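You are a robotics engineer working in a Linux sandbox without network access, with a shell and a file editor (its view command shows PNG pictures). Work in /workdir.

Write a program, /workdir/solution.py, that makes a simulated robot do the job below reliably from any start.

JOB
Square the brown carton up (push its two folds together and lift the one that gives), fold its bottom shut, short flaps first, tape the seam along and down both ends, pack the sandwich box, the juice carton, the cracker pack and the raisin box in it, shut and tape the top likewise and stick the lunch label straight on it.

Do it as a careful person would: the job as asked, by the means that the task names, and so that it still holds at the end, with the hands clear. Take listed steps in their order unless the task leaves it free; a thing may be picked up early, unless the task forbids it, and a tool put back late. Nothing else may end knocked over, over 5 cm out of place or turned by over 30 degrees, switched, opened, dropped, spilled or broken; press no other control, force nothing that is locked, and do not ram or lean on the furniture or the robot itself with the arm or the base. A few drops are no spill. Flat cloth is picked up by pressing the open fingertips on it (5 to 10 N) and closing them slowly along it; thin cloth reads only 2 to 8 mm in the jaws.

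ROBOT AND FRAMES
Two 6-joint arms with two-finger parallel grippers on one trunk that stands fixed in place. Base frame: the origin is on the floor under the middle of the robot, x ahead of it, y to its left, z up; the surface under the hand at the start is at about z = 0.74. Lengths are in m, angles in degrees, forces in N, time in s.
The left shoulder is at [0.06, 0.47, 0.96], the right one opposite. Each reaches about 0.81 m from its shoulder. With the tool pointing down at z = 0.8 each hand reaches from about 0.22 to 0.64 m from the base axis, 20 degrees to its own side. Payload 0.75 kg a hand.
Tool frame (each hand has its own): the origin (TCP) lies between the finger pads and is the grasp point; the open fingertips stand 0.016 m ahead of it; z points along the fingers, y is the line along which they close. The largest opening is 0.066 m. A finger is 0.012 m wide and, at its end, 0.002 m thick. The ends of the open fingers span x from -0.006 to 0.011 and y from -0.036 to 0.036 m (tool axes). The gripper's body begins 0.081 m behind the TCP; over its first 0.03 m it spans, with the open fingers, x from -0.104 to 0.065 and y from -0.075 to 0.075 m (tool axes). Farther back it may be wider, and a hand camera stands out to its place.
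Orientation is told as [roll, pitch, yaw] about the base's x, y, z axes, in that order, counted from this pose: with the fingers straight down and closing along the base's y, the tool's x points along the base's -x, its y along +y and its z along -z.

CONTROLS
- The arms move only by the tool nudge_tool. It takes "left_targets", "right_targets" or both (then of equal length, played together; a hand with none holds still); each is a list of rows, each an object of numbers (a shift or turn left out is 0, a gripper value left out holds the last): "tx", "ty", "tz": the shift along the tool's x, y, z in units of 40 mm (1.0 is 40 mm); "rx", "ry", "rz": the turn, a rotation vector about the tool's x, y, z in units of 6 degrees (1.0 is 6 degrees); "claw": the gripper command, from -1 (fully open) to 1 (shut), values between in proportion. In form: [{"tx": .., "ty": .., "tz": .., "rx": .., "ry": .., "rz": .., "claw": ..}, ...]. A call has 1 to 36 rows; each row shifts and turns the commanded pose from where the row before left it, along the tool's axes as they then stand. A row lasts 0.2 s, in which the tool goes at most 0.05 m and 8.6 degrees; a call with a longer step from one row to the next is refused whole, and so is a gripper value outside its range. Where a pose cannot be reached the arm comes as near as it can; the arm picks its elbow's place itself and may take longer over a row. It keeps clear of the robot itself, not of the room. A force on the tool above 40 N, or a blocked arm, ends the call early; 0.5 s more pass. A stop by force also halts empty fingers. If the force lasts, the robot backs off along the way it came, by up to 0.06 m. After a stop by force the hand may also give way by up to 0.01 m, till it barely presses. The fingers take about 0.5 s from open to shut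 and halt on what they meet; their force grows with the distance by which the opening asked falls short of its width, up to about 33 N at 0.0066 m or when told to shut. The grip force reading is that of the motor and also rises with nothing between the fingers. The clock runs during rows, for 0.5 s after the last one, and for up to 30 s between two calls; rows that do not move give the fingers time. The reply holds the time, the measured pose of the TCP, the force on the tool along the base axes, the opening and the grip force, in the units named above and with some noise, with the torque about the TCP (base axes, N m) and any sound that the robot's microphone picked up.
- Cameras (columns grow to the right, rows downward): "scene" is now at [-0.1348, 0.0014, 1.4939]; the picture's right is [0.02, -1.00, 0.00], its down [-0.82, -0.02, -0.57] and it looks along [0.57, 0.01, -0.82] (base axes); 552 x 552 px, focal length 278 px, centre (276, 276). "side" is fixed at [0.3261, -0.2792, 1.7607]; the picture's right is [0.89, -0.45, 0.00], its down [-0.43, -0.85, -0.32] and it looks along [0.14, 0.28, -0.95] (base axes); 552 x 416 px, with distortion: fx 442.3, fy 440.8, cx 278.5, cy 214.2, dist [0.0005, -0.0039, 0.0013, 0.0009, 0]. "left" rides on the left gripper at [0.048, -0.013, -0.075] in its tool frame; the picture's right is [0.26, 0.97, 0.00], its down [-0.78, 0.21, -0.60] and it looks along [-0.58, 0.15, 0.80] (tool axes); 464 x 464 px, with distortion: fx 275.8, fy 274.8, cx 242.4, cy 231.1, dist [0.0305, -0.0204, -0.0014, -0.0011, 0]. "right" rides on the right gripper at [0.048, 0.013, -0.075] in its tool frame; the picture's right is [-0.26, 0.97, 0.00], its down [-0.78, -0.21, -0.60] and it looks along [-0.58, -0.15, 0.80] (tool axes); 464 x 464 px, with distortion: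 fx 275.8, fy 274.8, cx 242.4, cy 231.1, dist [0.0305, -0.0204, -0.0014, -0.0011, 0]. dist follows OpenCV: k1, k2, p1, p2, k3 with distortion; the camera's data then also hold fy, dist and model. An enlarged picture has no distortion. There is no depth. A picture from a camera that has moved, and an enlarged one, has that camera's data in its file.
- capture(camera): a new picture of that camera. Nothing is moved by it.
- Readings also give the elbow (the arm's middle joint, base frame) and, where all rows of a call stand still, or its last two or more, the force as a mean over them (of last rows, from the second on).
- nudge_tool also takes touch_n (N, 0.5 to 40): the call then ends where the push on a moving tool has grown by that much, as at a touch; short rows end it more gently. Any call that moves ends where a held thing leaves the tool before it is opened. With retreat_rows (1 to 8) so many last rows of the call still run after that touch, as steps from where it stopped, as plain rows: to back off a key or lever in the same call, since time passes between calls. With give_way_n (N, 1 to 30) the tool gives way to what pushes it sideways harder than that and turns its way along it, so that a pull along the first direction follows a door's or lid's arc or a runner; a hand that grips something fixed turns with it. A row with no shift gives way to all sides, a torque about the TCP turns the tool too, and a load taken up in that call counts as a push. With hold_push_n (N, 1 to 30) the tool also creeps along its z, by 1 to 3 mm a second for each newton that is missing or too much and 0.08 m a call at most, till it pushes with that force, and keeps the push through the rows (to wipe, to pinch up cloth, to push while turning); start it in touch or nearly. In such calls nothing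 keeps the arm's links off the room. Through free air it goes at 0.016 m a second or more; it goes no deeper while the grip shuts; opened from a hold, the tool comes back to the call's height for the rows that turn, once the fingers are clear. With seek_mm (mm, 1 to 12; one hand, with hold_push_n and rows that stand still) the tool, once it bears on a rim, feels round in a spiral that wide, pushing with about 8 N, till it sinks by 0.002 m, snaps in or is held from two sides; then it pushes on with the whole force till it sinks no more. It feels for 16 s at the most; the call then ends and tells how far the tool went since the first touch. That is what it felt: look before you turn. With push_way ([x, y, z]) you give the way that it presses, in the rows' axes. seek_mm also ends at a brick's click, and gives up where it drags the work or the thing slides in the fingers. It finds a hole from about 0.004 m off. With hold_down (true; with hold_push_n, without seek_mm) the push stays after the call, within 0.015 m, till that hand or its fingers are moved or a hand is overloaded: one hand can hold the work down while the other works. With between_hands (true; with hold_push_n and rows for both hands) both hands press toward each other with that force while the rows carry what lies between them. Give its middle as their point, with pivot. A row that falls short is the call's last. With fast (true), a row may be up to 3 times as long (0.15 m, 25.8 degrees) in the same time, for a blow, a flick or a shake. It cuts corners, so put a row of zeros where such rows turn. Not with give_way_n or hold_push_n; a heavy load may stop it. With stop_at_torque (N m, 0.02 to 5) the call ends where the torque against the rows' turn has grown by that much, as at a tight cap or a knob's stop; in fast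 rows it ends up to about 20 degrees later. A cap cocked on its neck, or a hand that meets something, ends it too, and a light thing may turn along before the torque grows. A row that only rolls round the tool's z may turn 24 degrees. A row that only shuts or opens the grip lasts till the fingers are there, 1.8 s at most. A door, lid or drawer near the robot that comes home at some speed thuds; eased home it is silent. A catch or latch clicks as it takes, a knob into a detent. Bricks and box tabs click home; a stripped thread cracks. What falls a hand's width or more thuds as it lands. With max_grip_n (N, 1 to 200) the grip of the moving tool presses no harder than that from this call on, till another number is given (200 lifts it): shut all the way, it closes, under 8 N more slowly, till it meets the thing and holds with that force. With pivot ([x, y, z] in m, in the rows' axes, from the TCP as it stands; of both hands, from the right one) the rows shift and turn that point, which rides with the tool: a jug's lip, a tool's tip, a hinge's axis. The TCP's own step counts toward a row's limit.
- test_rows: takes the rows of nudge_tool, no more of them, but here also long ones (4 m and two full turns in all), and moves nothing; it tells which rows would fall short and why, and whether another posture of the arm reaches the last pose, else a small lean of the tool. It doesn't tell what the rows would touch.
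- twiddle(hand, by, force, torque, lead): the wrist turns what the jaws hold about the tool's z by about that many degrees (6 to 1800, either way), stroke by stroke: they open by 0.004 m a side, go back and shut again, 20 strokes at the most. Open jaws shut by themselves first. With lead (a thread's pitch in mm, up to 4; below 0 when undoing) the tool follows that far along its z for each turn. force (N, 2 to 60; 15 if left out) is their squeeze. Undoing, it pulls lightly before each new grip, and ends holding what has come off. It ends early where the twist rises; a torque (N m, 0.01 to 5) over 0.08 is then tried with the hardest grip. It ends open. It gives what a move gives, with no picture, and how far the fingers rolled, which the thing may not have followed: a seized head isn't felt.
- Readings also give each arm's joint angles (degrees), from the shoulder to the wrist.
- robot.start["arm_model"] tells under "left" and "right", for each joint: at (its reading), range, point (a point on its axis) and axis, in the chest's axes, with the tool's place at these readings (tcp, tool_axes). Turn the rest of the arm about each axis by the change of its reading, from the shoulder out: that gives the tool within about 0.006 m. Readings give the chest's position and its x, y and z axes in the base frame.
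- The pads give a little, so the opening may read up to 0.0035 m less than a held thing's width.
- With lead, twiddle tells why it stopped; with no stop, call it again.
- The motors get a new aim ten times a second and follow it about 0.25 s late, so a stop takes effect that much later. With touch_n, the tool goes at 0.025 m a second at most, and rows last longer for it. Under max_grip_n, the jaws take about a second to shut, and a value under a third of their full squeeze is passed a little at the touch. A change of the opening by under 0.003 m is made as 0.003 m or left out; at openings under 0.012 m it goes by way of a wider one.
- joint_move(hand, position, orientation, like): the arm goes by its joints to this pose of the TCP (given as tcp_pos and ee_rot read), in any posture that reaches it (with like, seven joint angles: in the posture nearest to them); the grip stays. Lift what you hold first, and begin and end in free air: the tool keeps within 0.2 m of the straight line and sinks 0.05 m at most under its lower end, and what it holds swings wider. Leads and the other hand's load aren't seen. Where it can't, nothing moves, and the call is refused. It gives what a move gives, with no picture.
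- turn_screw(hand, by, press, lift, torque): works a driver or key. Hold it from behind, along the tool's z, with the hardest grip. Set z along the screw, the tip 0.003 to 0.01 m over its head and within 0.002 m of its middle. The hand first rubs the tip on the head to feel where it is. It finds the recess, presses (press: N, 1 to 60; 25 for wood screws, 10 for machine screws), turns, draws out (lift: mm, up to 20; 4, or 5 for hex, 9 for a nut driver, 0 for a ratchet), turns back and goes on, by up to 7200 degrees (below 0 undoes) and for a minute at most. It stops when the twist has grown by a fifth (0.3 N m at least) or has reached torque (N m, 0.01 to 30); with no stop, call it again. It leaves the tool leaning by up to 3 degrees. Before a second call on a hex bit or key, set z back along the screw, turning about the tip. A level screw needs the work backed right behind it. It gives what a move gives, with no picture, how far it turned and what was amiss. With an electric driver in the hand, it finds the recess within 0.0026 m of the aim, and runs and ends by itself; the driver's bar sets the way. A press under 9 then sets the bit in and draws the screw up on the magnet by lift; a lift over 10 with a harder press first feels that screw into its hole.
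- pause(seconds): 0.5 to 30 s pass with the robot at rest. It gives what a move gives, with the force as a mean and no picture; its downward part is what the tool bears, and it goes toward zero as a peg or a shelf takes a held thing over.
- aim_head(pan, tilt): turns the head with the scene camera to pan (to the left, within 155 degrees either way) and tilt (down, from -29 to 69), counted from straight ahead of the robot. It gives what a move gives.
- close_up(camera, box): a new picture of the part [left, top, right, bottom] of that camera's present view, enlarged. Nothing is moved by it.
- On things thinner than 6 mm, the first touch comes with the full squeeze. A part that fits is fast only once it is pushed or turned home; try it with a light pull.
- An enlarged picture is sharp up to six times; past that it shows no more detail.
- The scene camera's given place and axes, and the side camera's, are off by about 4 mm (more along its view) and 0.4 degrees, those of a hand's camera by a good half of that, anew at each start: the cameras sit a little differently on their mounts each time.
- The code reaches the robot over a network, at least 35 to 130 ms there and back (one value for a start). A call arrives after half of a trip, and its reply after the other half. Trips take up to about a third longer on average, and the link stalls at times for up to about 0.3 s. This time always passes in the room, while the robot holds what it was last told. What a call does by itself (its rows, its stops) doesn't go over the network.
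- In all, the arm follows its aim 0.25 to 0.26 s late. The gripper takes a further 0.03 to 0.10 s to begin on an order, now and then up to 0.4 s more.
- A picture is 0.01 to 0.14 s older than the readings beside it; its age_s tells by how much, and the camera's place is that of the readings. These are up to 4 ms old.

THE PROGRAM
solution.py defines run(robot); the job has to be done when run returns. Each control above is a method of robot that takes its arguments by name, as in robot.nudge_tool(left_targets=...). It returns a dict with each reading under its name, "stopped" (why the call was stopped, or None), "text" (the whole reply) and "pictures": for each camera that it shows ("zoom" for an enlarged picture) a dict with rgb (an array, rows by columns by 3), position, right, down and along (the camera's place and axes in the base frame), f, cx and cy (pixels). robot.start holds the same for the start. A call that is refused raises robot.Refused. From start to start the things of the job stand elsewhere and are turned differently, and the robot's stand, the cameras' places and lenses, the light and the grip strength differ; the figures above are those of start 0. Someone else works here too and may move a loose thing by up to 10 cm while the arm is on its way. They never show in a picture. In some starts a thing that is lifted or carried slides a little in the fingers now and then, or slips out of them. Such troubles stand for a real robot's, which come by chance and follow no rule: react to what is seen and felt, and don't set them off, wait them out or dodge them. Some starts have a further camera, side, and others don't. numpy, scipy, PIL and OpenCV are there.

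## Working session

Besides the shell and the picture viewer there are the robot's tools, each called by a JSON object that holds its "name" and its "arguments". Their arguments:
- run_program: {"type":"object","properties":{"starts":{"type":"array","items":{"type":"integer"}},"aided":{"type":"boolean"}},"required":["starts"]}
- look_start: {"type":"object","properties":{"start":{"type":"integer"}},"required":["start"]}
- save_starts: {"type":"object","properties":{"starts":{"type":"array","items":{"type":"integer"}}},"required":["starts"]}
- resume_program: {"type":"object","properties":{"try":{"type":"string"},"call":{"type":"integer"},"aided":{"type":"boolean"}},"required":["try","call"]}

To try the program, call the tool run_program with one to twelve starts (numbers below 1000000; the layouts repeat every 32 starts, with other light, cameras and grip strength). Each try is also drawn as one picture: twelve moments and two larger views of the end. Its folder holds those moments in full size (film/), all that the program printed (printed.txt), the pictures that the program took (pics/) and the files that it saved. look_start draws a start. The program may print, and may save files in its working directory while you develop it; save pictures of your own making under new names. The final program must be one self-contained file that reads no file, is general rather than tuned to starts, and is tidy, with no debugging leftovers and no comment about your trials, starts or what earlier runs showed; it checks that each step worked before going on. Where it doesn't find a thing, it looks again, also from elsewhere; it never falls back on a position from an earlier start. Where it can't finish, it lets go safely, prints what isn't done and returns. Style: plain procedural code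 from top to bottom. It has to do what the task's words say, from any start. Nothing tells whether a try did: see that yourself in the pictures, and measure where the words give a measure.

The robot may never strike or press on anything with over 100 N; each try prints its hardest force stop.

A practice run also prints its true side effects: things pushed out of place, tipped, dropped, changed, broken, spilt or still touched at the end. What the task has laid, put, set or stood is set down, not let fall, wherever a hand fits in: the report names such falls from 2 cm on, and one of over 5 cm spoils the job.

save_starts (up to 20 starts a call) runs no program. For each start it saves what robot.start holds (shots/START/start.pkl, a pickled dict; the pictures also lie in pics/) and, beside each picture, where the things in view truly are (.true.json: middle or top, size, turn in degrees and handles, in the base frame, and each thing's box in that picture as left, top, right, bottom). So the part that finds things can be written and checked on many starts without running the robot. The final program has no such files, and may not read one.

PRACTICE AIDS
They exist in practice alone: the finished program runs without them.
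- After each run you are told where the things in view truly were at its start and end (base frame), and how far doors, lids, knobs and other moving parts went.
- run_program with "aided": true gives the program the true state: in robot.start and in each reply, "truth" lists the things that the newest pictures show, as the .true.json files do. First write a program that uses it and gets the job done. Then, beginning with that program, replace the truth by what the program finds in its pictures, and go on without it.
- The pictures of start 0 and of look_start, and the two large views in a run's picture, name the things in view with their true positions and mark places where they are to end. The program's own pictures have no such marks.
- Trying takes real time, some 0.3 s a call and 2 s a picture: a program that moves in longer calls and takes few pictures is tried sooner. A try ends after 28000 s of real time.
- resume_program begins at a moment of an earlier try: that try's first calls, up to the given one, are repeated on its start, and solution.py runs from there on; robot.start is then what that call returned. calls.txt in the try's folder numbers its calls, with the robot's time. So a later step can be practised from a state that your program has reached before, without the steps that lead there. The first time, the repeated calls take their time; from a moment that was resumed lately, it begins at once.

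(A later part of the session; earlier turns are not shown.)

{"name": "run_program", "arguments": {"starts": [16,17,18,19,20,21]}}

```text
start 16: the program ran to its end; ended at 1012 s after 506 calls; force stops 0; side effects: none; picture: runs/080_start16/film.png
truly, at the start (base frame, m): brown carton middle [0.447, 0.056, 0.742], turned -86.0 degrees; sandwich box middle [0.348, 0.345, 0.764], turned 69.0 degrees; brown carton inside top [0.402, 0.053, 0.819], turned -86.0 degrees; juice carton middle [0.421, 0.317, 0.763], turned 69.0 degrees; cracker pack middle [0.489, 0.29, 0.758], turned 69.0 degrees; raisin box middle [0.554, 0.265, 0.755], turned 69.0 degrees; lunch label middle [0.496, -0.302, 0.815], turned -85.0 degrees; brown carton back bottom flap middle [0.368, -0.1, 0.751], turned to 0.2 degrees (shut 90.0, open 0.0); lunch tray middle [0.449, 0.306, 0.745], turned 69.0 degrees; brown carton front bottom flap middle [0.358, 0.05, 0.742], turned to 0.0 degrees (shut 90.0, open 0.0); brown carton back wall middle [0.457, -0.094, 0.751], turned to 178.0 degrees (shut 90.0, open 0.0); brown carton left bottom flap middle [0.36, 0.08, 0.749], turned to 0.0 degrees (shut 90.0, open 0.0); brown carton left wall middle [0.445, 0.086, 0.749], turned to 2.0 degrees (shut 90.0, open 0.0); brown carton back top flap middle [0.546, -0.088, 0.751], turned to 0.0 degrees (shut 90.0, open 0.0); brown carton front top flap middle [0.536, 0.062, 0.742], turned to 0.0 degrees (shut 90.0, open 0.0); brown carton left top flap middle [0.53, 0.092, 0.749], turned to 0.0 degrees (shut 90.0, open 0.0)
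truly, at the end (base frame, m): brown carton middle [0.383, 0.015, 0.792], turned -27.0 degrees; sandwich box middle [0.292, -0.021, 0.767], turned 64.0 degrees; brown carton inside top [0.348, -0.053, 0.748], turned -27.0 degrees; juice carton middle [0.408, -0.074, 0.766], turned 62.0 degrees; cracker pack middle [0.357, -0.039, 0.757], turned 62.0 degrees; raisin box middle [0.37, -0.023, 0.782], turned -120.0 degrees; lunch label middle [0.344, -0.075, 0.845], turned -116.0 degrees; red tape gun middle [0.313, -0.324, 0.769], turned -80.0 degrees; brown carton back wall middle [0.315, -0.123, 0.792], turned to 91.4 degrees (shut 90.0, open 0.0); lunch tray middle [0.449, 0.306, 0.745], turned 69.0 degrees; brown carton back top flap middle [0.333, -0.089, 0.843], turned to 90.2 degrees (shut 90.0, open 0.0); label feeder middle [0.522, -0.299, 0.777], turned -85.0 degrees
truly, parts that move: brown carton back bottom flap turns from 90 (shut) to 0 (open) degrees: 0.2 at the start, 0.2 to 90.4 on the way, 90 at the end; brown carton front bottom flap turns from 90 (shut) to 0 (open) degrees: 0 at the start, -1.3 to 90.3 on the way, 90 at the end; brown carton back wall turns from 90 (shut) to 0 (open) degrees: 178 at the start, 45 to 178 on the way, 91.4 at the end; brown carton left bottom flap turns from 90 (shut) to 0 (open) degrees: 0 at the start, 0 to 132 on the way, 89.7 at the end; brown carton left wall turns from 90 (shut) to 0 (open) degrees: 2 at the start, 2 to 135 on the way, 88.6 at the end; brown carton back top flap turns from 90 (shut) to 0 (open) degrees: 0 at the start, -1.4 to 90.3 on the way, 90.2 at the end; brown carton front top flap turns from 90 (shut) to 0 (open) degrees: 0 at the start, -0.6 to 90.3 on the way, 90.2 at the end; brown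 carton left top flap turns from 90 (shut) to 0 (open) degrees: 0 at the start, 0 to 123.7 on the way, 89.9 at the end
The carton is packed, taped and labelled.

start 17: the program ran to its end; ended at 1020 s after 507 calls; force stops 0; side effects: none; picture: runs/080_start17/film.png
truly, at the start (base frame, m): brown carton middle [0.457, 0.02, 0.742], turned -91.0 degrees; sandwich box middle [0.56, 0.342, 0.764], turned -85.0 degrees; brown carton inside top [0.412, 0.02, 0.819], turned -91.0 degrees; juice carton middle [0.482, 0.335, 0.763], turned -85.0 degrees; cracker pack middle [0.409, 0.328, 0.758], turned -85.0 degrees; raisin box middle [0.34, 0.322, 0.755], turned -85.0 degrees; lunch label middle [0.51, -0.329, 0.815], turned -91.0 degrees; brown carton back bottom flap middle [0.366, -0.129, 0.751], turned to 0.2 degrees (shut 90.0, open 0.0); brown carton back wall middle [0.454, -0.13, 0.751], turned to 178.0 degrees (shut 90.0, open 0.0); brown carton front bottom flap middle [0.368, 0.021, 0.742], turned to 0.0 degrees (shut 90.0, open 0.0); brown carton left bottom flap middle [0.373, 0.051, 0.749], turned to 0.0 degrees (shut 90.0, open 0.0); brown carton left wall middle [0.457, 0.05, 0.749], turned to 2.0 degrees (shut 90.0, open 0.0); brown carton back top flap middle [0.543, -0.132, 0.751], turned to 0.0 degrees (shut 90.0, open 0.0); brown carton front top flap middle [0.546, 0.018, 0.742], turned to 0.0 degrees (shut 90.0, open 0.0); brown carton left top flap middle [0.542, 0.048, 0.749], turned to 0.0 degrees (shut 90.0, open 0.0); lunch tray middle [0.452, 0.332, 0.745], turned -85.0 degrees
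truly, at the end (base frame, m): brown carton middle [0.39, 0.015, 0.792], turned -30.0 degrees; sandwich box middle [0.298, -0.014, 0.767], turned 60.0 degrees; brown carton inside top [0.351, -0.051, 0.748], turned -30.0 degrees; juice carton middle [0.409, -0.078, 0.766], turned 57.0 degrees; cracker pack middle [0.359, -0.042, 0.757], turned 59.0 degrees; raisin box middle [0.37, -0.023, 0.782], turned 60.0 degrees; lunch label middle [0.343, -0.07, 0.845], turned -119.0 degrees; red tape gun middle [0.375, -0.361, 0.769], turned -87.0 degrees; lunch tray middle [0.452, 0.332, 0.745], turned -85.0 degrees; brown carton back wall middle [0.318, -0.121, 0.792], turned to 92.5 degrees (shut 90.0, open 0.0); brown carton back top flap middle [0.338, -0.088, 0.843], turned to 90.2 degrees (shut 90.0, open 0.0)
truly, parts that move: brown carton back bottom flap turns from 90 (shut) to 0 (open) degrees: 0.2 at the start, 0.2 to 90.3 on the way, 90 at the end; brown carton back wall turns from 90 (shut) to 0 (open) degrees: 178 at the start, 45 to 178 on the way, 92.5 at the end; brown carton front bottom flap turns from 90 (shut) to 0 (open) degrees: 0 at the start, -1.5 to 90.3 on the way, 90 at the end; brown carton left bottom flap turns from 90 (shut) to 0 (open) degrees: 0 at the start, 0 to 134.7 on the way, 89.7 at the end; brown carton left wall turns from 90 (shut) to 0 (open) degrees: 2 at the start, 2 to 135 on the way, 87.5 at the end; brown carton back top flap turns from 90 (shut) to 0 (open) degrees: 0 at the start, -1.4 to 90.3 on the way, 90.2 at the end; brown carton front top flap turns from 90 (shut) to 0 (open) degrees: 0 at the start, 0 to 90.3 on the way, 90.2 at the end; brown carton left top flap turns from 90 (shut) to 0 (open) degrees: 0 at the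 start, 0 to 125.1 on the way, 89.9 at the end
The carton is packed, taped and labelled.

start 18: the program ran to its end; ended at 1020 s after 526 calls; force stops 0; side effects: none; picture: runs/080_start18/film.png
truly, at the start (base frame, m): brown carton middle [0.414, 0.075, 0.742], turned -87.0 degrees; sandwich box middle [0.561, 0.315, 0.764], turned -91.0 degrees; brown carton inside top [0.369, 0.073, 0.818], turned -87.0 degrees; juice carton middle [0.483, 0.316, 0.763], turned -91.0 degrees; cracker pack middle [0.41, 0.317, 0.758], turned -91.0 degrees; raisin box middle [0.34, 0.318, 0.755], turned -91.0 degrees; lunch label middle [0.517, -0.26, 0.815], turned -97.0 degrees; brown carton back bottom flap middle [0.332, -0.079, 0.751], turned to 0.0 degrees (shut 90.0, open 0.0); lunch tray middle [0.453, 0.317, 0.745], turned -91.0 degrees; brown carton front bottom flap middle [0.325, 0.071, 0.742], turned to 0.0 degrees (shut 90.0, open 0.0); brown carton left bottom flap middle [0.327, 0.101, 0.748], turned to 0.0 degrees (shut 90.0, open 0.0); brown carton back wall middle [0.421, -0.075, 0.751], turned to 178.0 degrees (shut 90.0, open 0.0); brown carton left wall middle [0.412, 0.105, 0.748], turned to 2.0 degrees (shut 90.0, open 0.0); brown carton back top flap middle [0.51, -0.071, 0.751], turned to 0.0 degrees (shut 90.0, open 0.0); brown carton left top flap middle [0.497, 0.109, 0.748], turned to 0.0 degrees (shut 90.0, open 0.0); brown carton front top flap middle [0.502, 0.079, 0.742], turned to 0.0 degrees (shut 90.0, open 0.0)
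truly, at the end (base frame, m): brown carton middle [0.387, 0.004, 0.792], turned -30.0 degrees; sandwich box middle [0.298, -0.025, 0.767], turned 56.0 degrees; brown carton inside top [0.348, -0.062, 0.748], turned -30.0 degrees; juice carton middle [0.406, -0.088, 0.766], turned -120.0 degrees; cracker pack middle [0.356, -0.056, 0.757], turned -119.0 degrees; raisin box middle [0.369, -0.035, 0.782], turned -119.0 degrees; lunch label middle [0.338, -0.081, 0.845], turned -120.0 degrees; red tape gun middle [0.368, -0.352, 0.769], turned -96.0 degrees; brown carton back wall middle [0.313, -0.13, 0.792], turned to 91.9 degrees (shut 90.0, open 0.0); brown carton back top flap middle [0.333, -0.098, 0.843], turned to 90.2 degrees (shut 90.0, open 0.0); lunch tray middle [0.453, 0.317, 0.745], turned -91.0 degrees; brown carton right top flap middle [0.409, -0.099, 0.839], turned to 89.9 degrees (shut 90.0, open 0.0)
truly, parts that move: brown carton back bottom flap turns from 90 (shut) to 0 (open) degrees: 0 at the start, 0 to 90.4 on the way, 90 at the end; brown carton front bottom flap turns from 90 (shut) to 0 (open) degrees: 0 at the start, -1.3 to 90.3 on the way, 90 at the end; brown carton left bottom flap turns from 90 (shut) to 0 (open) degrees: 0 at the start, 0 to 133 on the way, 89.7 at the end; brown carton back wall turns from 90 (shut) to 0 (open) degrees: 178 at the start, 45 to 178 on the way, 91.9 at the end; brown carton left wall turns from 90 (shut) to 0 (open) degrees: 2 at the start, 2 to 135 on the way, 88.1 at the end; brown carton back top flap turns from 90 (shut) to 0 (open) degrees: 0 at the start, -1.4 to 90.3 on the way, 90.2 at the end; brown carton left top flap turns from 90 (shut) to 0 (open) degrees: 0 at the start, 0 to 120.7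 on the way, 89.9 at the end; brown carton front top flap turns from 90 (shut) to 0 (open) degrees: 0 at the start, 0 to 90.3 on the way, 90.2 at the end
Starting the step anew, since a hand was stopped: stopped in row 6 (left hand): the held thing left the tool; the commanded pose is now the .
The carton is packed, taped and labelled.

start 19: the program ran to its end; ended at 982 s after 512 calls; force stops 0; side effects: none; picture: runs/080_start19/film.png
truly, at the start (base frame, m): brown carton middle [0.521, -0.018, 0.742], turned -98.0 degrees; sandwich box middle [0.454, 0.428, 0.764], turned 34.0 degrees; brown carton inside top [0.477, -0.011, 0.818], turned -98.0 degrees; juice carton middle [0.497, 0.363, 0.763], turned 34.0 degrees; cracker pack middle [0.538, 0.302, 0.758], turned 34.0 degrees; raisin box middle [0.577, 0.244, 0.755], turned 34.0 degrees; lunch label middle [0.596, -0.382, 0.815], turned -71.0 degrees; brown carton back bottom flap middle [0.412, -0.153, 0.751], turned to 0.0 degrees (shut 90.0, open 0.0); brown carton front bottom flap middle [0.433, -0.005, 0.742], turned to 0.0 degrees (shut 90.0, open 0.0); brown carton back wall middle [0.5, -0.166, 0.751], turned to 178.0 degrees (shut 90.0, open 0.0); brown carton left bottom flap middle [0.441, 0.024, 0.748], turned to 0.0 degrees (shut 90.0, open 0.0); brown carton left wall middle [0.525, 0.012, 0.748], turned to 2.0 degrees (shut 90.0, open 0.0); brown carton back top flap middle [0.588, -0.179, 0.751], turned to 0.0 degrees (shut 90.0, open 0.0); lunch tray middle [0.514, 0.338, 0.745], turned 34.0 degrees; brown carton front top flap middle [0.609, -0.03, 0.742], turned to 0.0 degrees (shut 90.0, open 0.0); brown carton left top flap middle [0.61, 0.0, 0.748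], turned to 0.0 degrees (shut 90.0, open 0.0)
truly, at the end (base frame, m): brown carton middle [0.397, 0.017, 0.792], turned -30.0 degrees; sandwich box middle [0.305, -0.019, 0.767], turned 60.0 degrees; brown carton inside top [0.359, -0.049, 0.748], turned -30.0 degrees; juice carton middle [0.416, -0.075, 0.766], turned 60.0 degrees; cracker pack middle [0.366, -0.044, 0.757], turned 60.0 degrees; raisin box middle [0.375, -0.029, 0.782], turned 58.0 degrees; lunch label middle [0.35, -0.069, 0.845], turned -120.0 degrees; red tape gun middle [0.417, -0.409, 0.769], turned -93.0 degrees; brown carton back wall middle [0.325, -0.119, 0.792], turned to 92.6 degrees (shut 90.0, open 0.0); brown carton back top flap middle [0.345, -0.086, 0.843], turned to 90.2 degrees (shut 90.0, open 0.0)
truly, parts that move: brown carton back bottom flap turns from 90 (shut) to 0 (open) degrees: 0 at the start, -1 to 90.4 on the way, 90 at the end; brown carton front bottom flap turns from 90 (shut) to 0 (open) degrees: 0 at the start, -1.5 to 90.3 on the way, 90 at the end; brown carton back wall turns from 90 (shut) to 0 (open) degrees: 178 at the start, 45 to 178 on the way, 92.6 at the end; brown carton left bottom flap turns from 90 (shut) to 0 (open) degrees: 0 at the start, 0 to 134.4 on the way, 89.7 at the end; brown carton left wall turns from 90 (shut) to 0 (open) degrees: 2 at the start, 2 to 135 on the way, 87.4 at the end; brown carton back top flap turns from 90 (shut) to 0 (open) degrees: 0 at the start, -1.4 to 90.3 on the way, 90.2 at the end; brown carton front top flap turns from 90 (shut) to 0 (open) degrees: 0 at the start, -0.1 to 90.4 on the way, 90.2 at the end; brown carton left top flap turns from 90 (shut) to 0 (open) degrees: 0 at the start, 0 to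 121.5 on the way, 89.9 at the end
The carton is packed, taped and labelled.

start 20: the program ran to its end; ended at 1007 s after 520 calls; force stops 0; side effects: none; picture: runs/080_start20/film.png
truly, at the start (base frame, m): brown carton middle [0.423, -0.022, 0.742], turned -77.0 degrees; sandwich box middle [0.465, 0.404, 0.764], turned 5.0 degrees; brown carton inside top [0.38, -0.032, 0.818], turned -77.0 degrees; juice carton middle [0.472, 0.326, 0.763], turned 5.0 degrees; cracker pack middle [0.479, 0.254, 0.758], turned 5.0 degrees; raisin box middle [0.485, 0.184, 0.755], turned 5.0 degrees; lunch label middle [0.521, -0.388, 0.815], turned -107.0 degrees; lunch tray middle [0.475, 0.297, 0.745], turned 5.0 degrees; brown carton left bottom flap middle [0.333, -0.012, 0.748], turned to 0.0 degrees (shut 90.0, open 0.0); brown carton front bottom flap middle [0.336, -0.043, 0.742], turned to 0.0 degrees (shut 90.0, open 0.0); brown carton left wall middle [0.416, 0.007, 0.748], turned to 2.0 degrees (shut 90.0, open 0.0); brown carton left top flap middle [0.499, 0.026, 0.748], turned to 0.0 degrees (shut 90.0, open 0.0); brown carton back bottom flap middle [0.371, -0.188, 0.751], turned to 0.0 degrees (shut 90.0, open 0.0); brown carton front top flap middle [0.509, -0.002, 0.742], turned to 0.0 degrees (shut 90.0, open 0.0); brown carton back wall middle [0.457, -0.168, 0.751], turned to 178.0 degrees (shut 90.0, open 0.0); brown carton back top flap middle [0.544, -0.148, 0.751], turned to 0.0 degrees (shut 90.0, open 0.0)
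truly, at the end (base frame, m): brown carton middle [0.383, 0.014, 0.792], turned -27.0 degrees; sandwich box middle [0.292, -0.023, 0.767], turned 61.0 degrees; brown carton inside top [0.348, -0.054, 0.748], turned -27.0 degrees; juice carton middle [0.403, -0.079, 0.766], turned 63.0 degrees; cracker pack middle [0.352, -0.049, 0.757], turned 62.0 degrees; raisin box middle [0.365, -0.027, 0.782], turned 62.0 degrees; lunch label middle [0.34, -0.074, 0.845], turned -118.0 degrees; red tape gun middle [0.351, -0.439, 0.769], turned -91.0 degrees; brown carton back wall middle [0.317, -0.124, 0.792], turned to 91.9 degrees (shut 90.0, open 0.0); brown carton back top flap middle [0.334, -0.09, 0.843], turned to 90.3 degrees (shut 90.0, open 0.0); lunch tray middle [0.475, 0.297, 0.745], turned 5.0 degrees
truly, parts that move: brown carton left bottom flap turns from 90 (shut) to 0 (open) degrees: 0 at the start, 0 to 134.9 on the way, 89.7 at the end; brown carton front bottom flap turns from 90 (shut) to 0 (open) degrees: 0 at the start, -1.3 to 90.3 on the way, 90 at the end; brown carton left wall turns from 90 (shut) to 0 (open) degrees: 2 at the start, 2 to 135 on the way, 88.1 at the end; brown carton left top flap turns from 90 (shut) to 0 (open) degrees: 0 at the start, 0 to 123.3 on the way, 89.9 at the end; brown carton back bottom flap turns from 90 (shut) to 0 (open) degrees: 0 at the start, 0 to 90.3 on the way, 90 at the end; brown carton front top flap turns from 90 (shut) to 0 (open) degrees: 0 at the start, -0.4 to 90.3 on the way, 90.2 at the end; brown carton back wall turns from 90 (shut) to 0 (open) degrees: 178 at the start, 45 to 178 on the way, 91.9 at the end; brown carton back top flap turns from 90 (shut) to 0 (open) degrees: 0 at the start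, -1.4 to 90.3 on the way, 90.3 at the end
The carton is packed, taped and labelled.

start 21: the program ran to its end; ended at 1016 s after 520 calls; force stops 0; side effects: none; picture: runs/080_start21/film.png
truly, at the start (base frame, m): brown carton middle [0.462, 0.033, 0.742], turned -107.0 degrees; sandwich box middle [0.397, 0.267, 0.764], turned 147.0 degrees; brown carton inside top [0.419, 0.046, 0.818], turned -107.0 degrees; juice carton middle [0.44, 0.333, 0.763], turned 147.0 degrees; cracker pack middle [0.48, 0.394, 0.758], turned 147.0 degrees; raisin box middle [0.518, 0.453, 0.755], turned 147.0 degrees; lunch label middle [0.525, -0.311, 0.815], turned -115.0 degrees; brown carton back bottom flap middle [0.333, -0.085, 0.751], turned to 0.0 degrees (shut 90.0, open 0.0); brown carton back wall middle [0.418, -0.111, 0.751], turned to 178.0 degrees (shut 90.0, open 0.0); brown carton front bottom flap middle [0.377, 0.059, 0.742], turned to 0.0 degrees (shut 90.0, open 0.0); brown carton back top flap middle [0.503, -0.137, 0.751], turned to 0.0 degrees (shut 90.0, open 0.0); brown carton left bottom flap middle [0.389, 0.086, 0.748], turned to 0.0 degrees (shut 90.0, open 0.0); brown carton left wall middle [0.471, 0.061, 0.748], turned to 2.0 degrees (shut 90.0, open 0.0); lunch tray middle [0.456, 0.358, 0.745], turned 147.0 degrees; brown carton front top flap middle [0.547, 0.007, 0.742], turned to 0.0 degrees (shut 90.0, open 0.0); brown carton left top flap middle [0.552, 0.037, 0.748], turned to 0.0 degrees (shut 90.0, open 0.0)
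truly, at the end (base frame, m): brown carton middle [0.389, 0.025, 0.792], turned -27.0 degrees; sandwich box middle [0.3, -0.011, 0.767], turned -117.0 degrees; brown carton inside top [0.354, -0.044, 0.748], turned -27.0 degrees; juice carton middle [0.413, -0.066, 0.766], turned -117.0 degrees; cracker pack middle [0.361, -0.034, 0.757], turned -117.0 degrees; raisin box middle [0.368, -0.018, 0.782], turned -116.0 degrees; lunch label middle [0.353, -0.064, 0.845], turned -117.0 degrees; red tape gun middle [0.336, -0.376, 0.769], turned -90.0 degrees; lunch tray middle [0.456, 0.358, 0.745], turned 147.0 degrees; brown carton back wall middle [0.325, -0.115, 0.792], turned to 92.1 degrees (shut 90.0, open 0.0); brown carton back top flap middle [0.342, -0.081, 0.843], turned to 90.1 degrees (shut 90.0, open 0.0)
truly, parts that move: brown carton back bottom flap turns from 90 (shut) to 0 (open) degrees: 0 at the start, 0 to 90.3 on the way, 90 at the end; brown carton back wall turns from 90 (shut) to 0 (open) degrees: 178 at the start, 45 to 178 on the way, 92.1 at the end; brown carton front bottom flap turns from 90 (shut) to 0 (open) degrees: 0 at the start, -1.3 to 90.3 on the way, 90 at the end; brown carton back top flap turns from 90 (shut) to 0 (open) degrees: 0 at the start, -2.7 to 90.3 on the way, 90.1 at the end; brown carton left bottom flap turns from 90 (shut) to 0 (open) degrees: 0 at the start, 0 to 135.9 on the way, 89.7 at the end; brown carton left wall turns from 90 (shut) to 0 (open) degrees: 2 at the start, 2 to 135 on the way, 87.9 at the end; brown carton front top flap turns from 90 (shut) to 0 (open) degrees: 0 at the start, 0 to 90.4 on the way, 90.2 at the end; brown carton left top flap turns from 90 (shut) to 0 (open) degrees: 0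 at the start, 0 to 124.1 on the way, 89.9 at the end
Starting the step anew, since the cracker pack has been moved.
The carton is packed, taped and labelled.
```

```bash
cd /workdir; sed -n '1,4p;236,246p' runs/080_start16/calls.txt | cut -c1-140; ls runs/080_start16/pics | grep png | sed -n '1,8p;50,60p' | tr '\n' ' '; ls runs/080_start16/film | tr '\n' ' '
```

```text
1 0.8 s joint_move
2 2.6 s nudge_tool
3 3.5 s joint_move
4 6.9 s nudge_tool
236 487.4 s nudge_tool
237 490.6 s nudge_tool
238 492.3 s joint_move
239 495.5 s nudge_tool
240 497.1 s nudge_tool
241 497.3 s close_up
242 498.5 s nudge_tool
243 499.7 s nudge_tool
244 504.7 s nudge_tool
245 506.9 s nudge_tool
246 507.9 s nudge_tool
000_left.png 000_right.png 000_scene.png 000_side.png 007_scene.png 008_zoom.png 010_left.png 013_left.png 167_zoom.png 175_zoom.png 176_zoom.png 180_zoom.png 206_zoom.png 207_zoom.png 208_zoom.png 209_zoom.png 213_right.png 220_zoom.png 222_zoom.png 00_0s.png 01_39s.png 02_79s.png 03_103s.png 04_154s.png 05_238s.png 06_338s.png 07_467s.png 08_642s.png 09_755s.png 10_884s.png 11_1012s.png 
```

View /workdir/runs/080_start16/film.png

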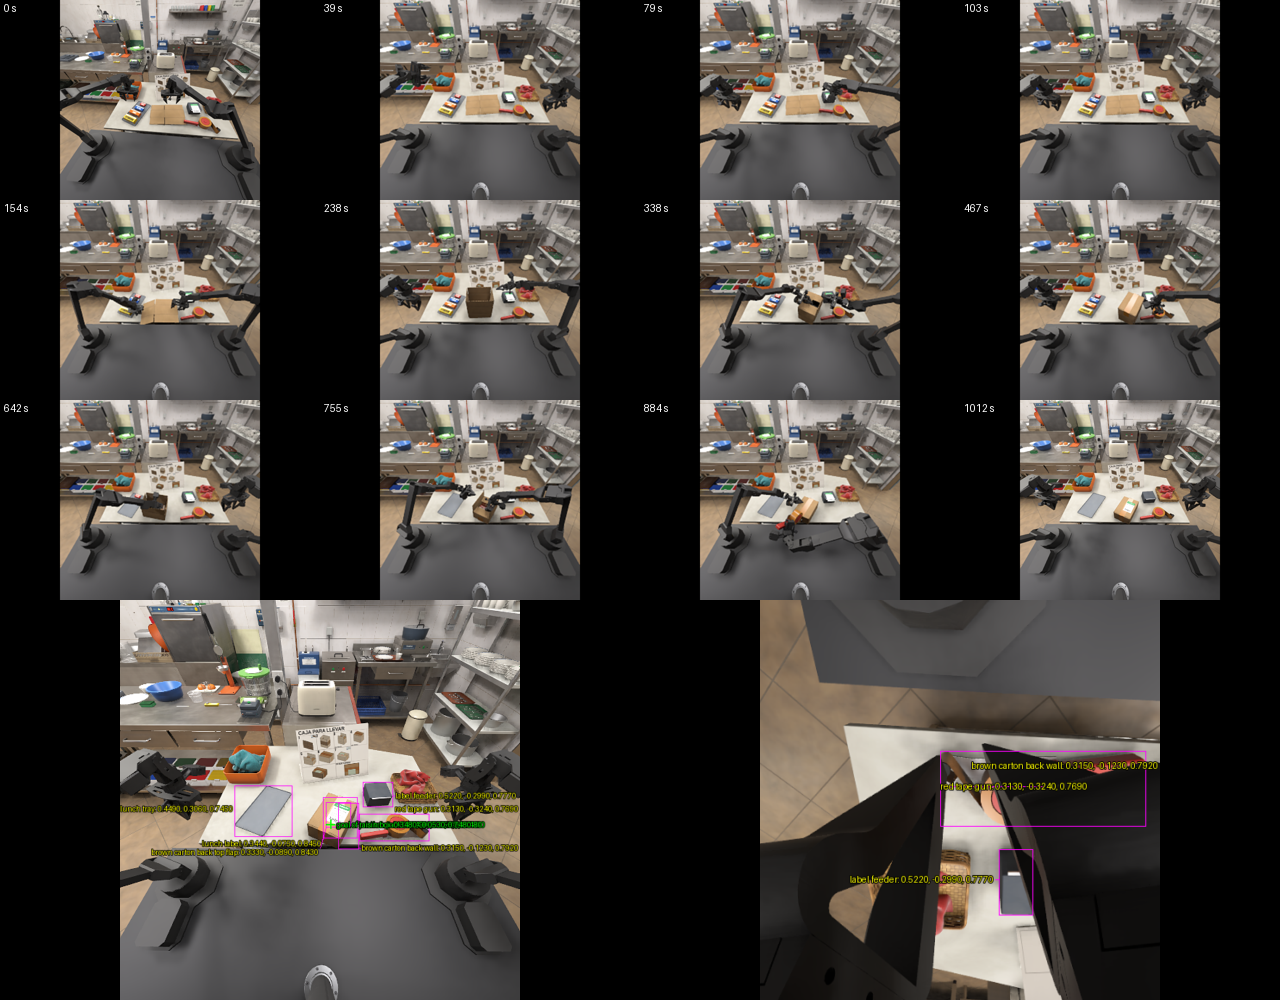

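```bash
cd /workdir; ls runs | tail -12; ls runs/080_start16; ls runs/080_start16/pics | tr '\n' ' '; cat runs/080_start16/printed.txt | tail -20; cmp solution.py old/final_1.py && echo same
```

```text
079_start32
079_start34
079_start36
079_start39
079_start45
079_start46
080_start16
080_start17
080_start18
080_start19
080_start20
080_start21
calls.txt
film
film.png
pics
printed.txt
solution.py
000_left.json 000_left.png 000_right.json 000_right.png 000_scene.json 000_scene.png 000_side.json 000_side.png 007_scene.json 007_scene.png 008_zoom.json 008_zoom.png 010_left.json 010_left.png 013_left.json 013_left.png 015_left.json 015_left.png 019_left.json 019_left.png 022_left.json 022_left.png 028_left.json 028_left.png 033_zoom.json 033_zoom.png 036_right.json 036_right.png 038_right.json 038_right.png 041_right.json 041_right.png 045_right.json 045_right.png 048_right.json 048_right.png 054_right.json 054_right.png 059_zoom.json 059_zoom.png 060_zoom.json 060_zoom.png 062_zoom.json 062_zoom.png 063_zoom.json 063_zoom.png 064_zoom.json 064_zoom.png 065_zoom.json 065_zoom.png 066_zoom.json 066_zoom.png 067_zoom.json 067_zoom.png 068_zoom.json 068_zoom.png 069_zoom.json 069_zoom.png 070_zoom.json 070_zoom.png 071_zoom.json 071_zoom.png 072_zoom.json 072_zoom.png 073_zoom.json 073_zoom.png 074_zoom.json 074_zoom.png 075_zoom.json 075_zoom.png 080_zoom.json 080_zoom.png 088_zoom.json 088_zoom.png 089_zoom.json 089_zoom.png 090_zoom.json 090_zoom.png 091_zoom.json 091_zoom.png 096_zoom.json 096_zoom.png 123_zoom.json 123_zoom.png 124_zoom.json 124_zoom.png 134_zoom.json 134_zoom.png 149_zoom.json 149_zoom.png 150_zoom.json 150_zoom.png 154_zoom.json 154_zoom.png 162_zoom.json 162_zoom.png 163_zoom.json 163_zoom.png 167_zoom.json 167_zoom.png 175_zoom.json 175_zoom.png 176_zoom.json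 176_zoom.png 180_zoom.json 180_zoom.png 206_zoom.json 206_zoom.png 207_zoom.json 207_zoom.png 208_zoom.json 208_zoom.png 209_zoom.json 209_zoom.png 213_right.json 213_right.png 220_zoom.json 220_zoom.png 222_zoom.json 222_zoom.png 267_zoom.json 267_zoom.png 268_zoom.json 268_zoom.png 270_right.json 270_right.png 272_zoom.json 272_zoom.png 281_zoom.json 281_zoom.png 295_zoom.json 295_zoom.png 296_zoom.json 296_zoom.png 299_zoom.json 299_zoom.png 307_zoom.json 307_zoom.png 308_zoom.json 308_zoom.png 309_zoom.json 309_zoom.png 310_zoom.json 310_zoom.png 313_left.json 313_left.png 320_zoom.json 320_zoom.png 327_zoom.json 327_zoom.png 328_zoom.json 328_zoom.png 329_zoom.json 329_zoom.png 330_zoom.json 330_zoom.png 331_zoom.json 331_zoom.png 334_left.json 334_left.png 341_zoom.json 341_zoom.png 348_zoom.json 348_zoom.png 349_zoom.json 349_zoom.png 350_zoom.json 350_zoom.png 351_zoom.json 351_zoom.png 352_zoom.json 352_zoom.png 355_left.json 355_left.png 362_zoom.json 362_zoom.png 369_zoom.json 369_zoom.png 370_zoom.json 370_zoom.png 371_zoom.json 371_zoom.png 372_zoom.json 372_zoom.png 373_zoom.json 373_zoom.png 376_left.json 376_left.png 383_zoom.json 383_zoom.png 390_zoom.json 390_zoom.png 391_zoom.json 391_zoom.png 392_zoom.json 392_zoom.png 395_zoom.json 395_zoom.png 403_zoom.json 403_zoom.png 404_zoom.json 404_zoom.png 407_zoom.json 407_zoom.png 414_zoom.json 414_zoom.png 415_zoom.json 415_zoom.png 419_zoom.json 419_zoom.png 444_zoom.json 444_zoom.png 445_zoom.json 445_zoom.png 446_zoom.json 446_zoom.png 447_zoom.json 447_zoom.png 450_right.json 450_right.png 457_zoom.json 457_zoom.png 459_zoom.json 459_zoom.png 502_zoom.json 502_zoom.png 503_zoom.json 503_zoom.png 505_right.json 505_right.png 507_zoom.json 507_zoom.png 508_zoom.json 508_zoom.png 509_zoom.json 509_zoom.png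 510_zoom.json 510_zoom.png 511_zoom.json 511_zoom.png 516_right.json 516_right.png 522_zoom.json 522_zoom.png 534_zoom.json 534_zoom.png 535_zoom.json 535_zoom.png 558_zoom.json 558_zoom.png 559_zoom.json 559_zoom.png The carton is packed, taped and labelled.
same
```

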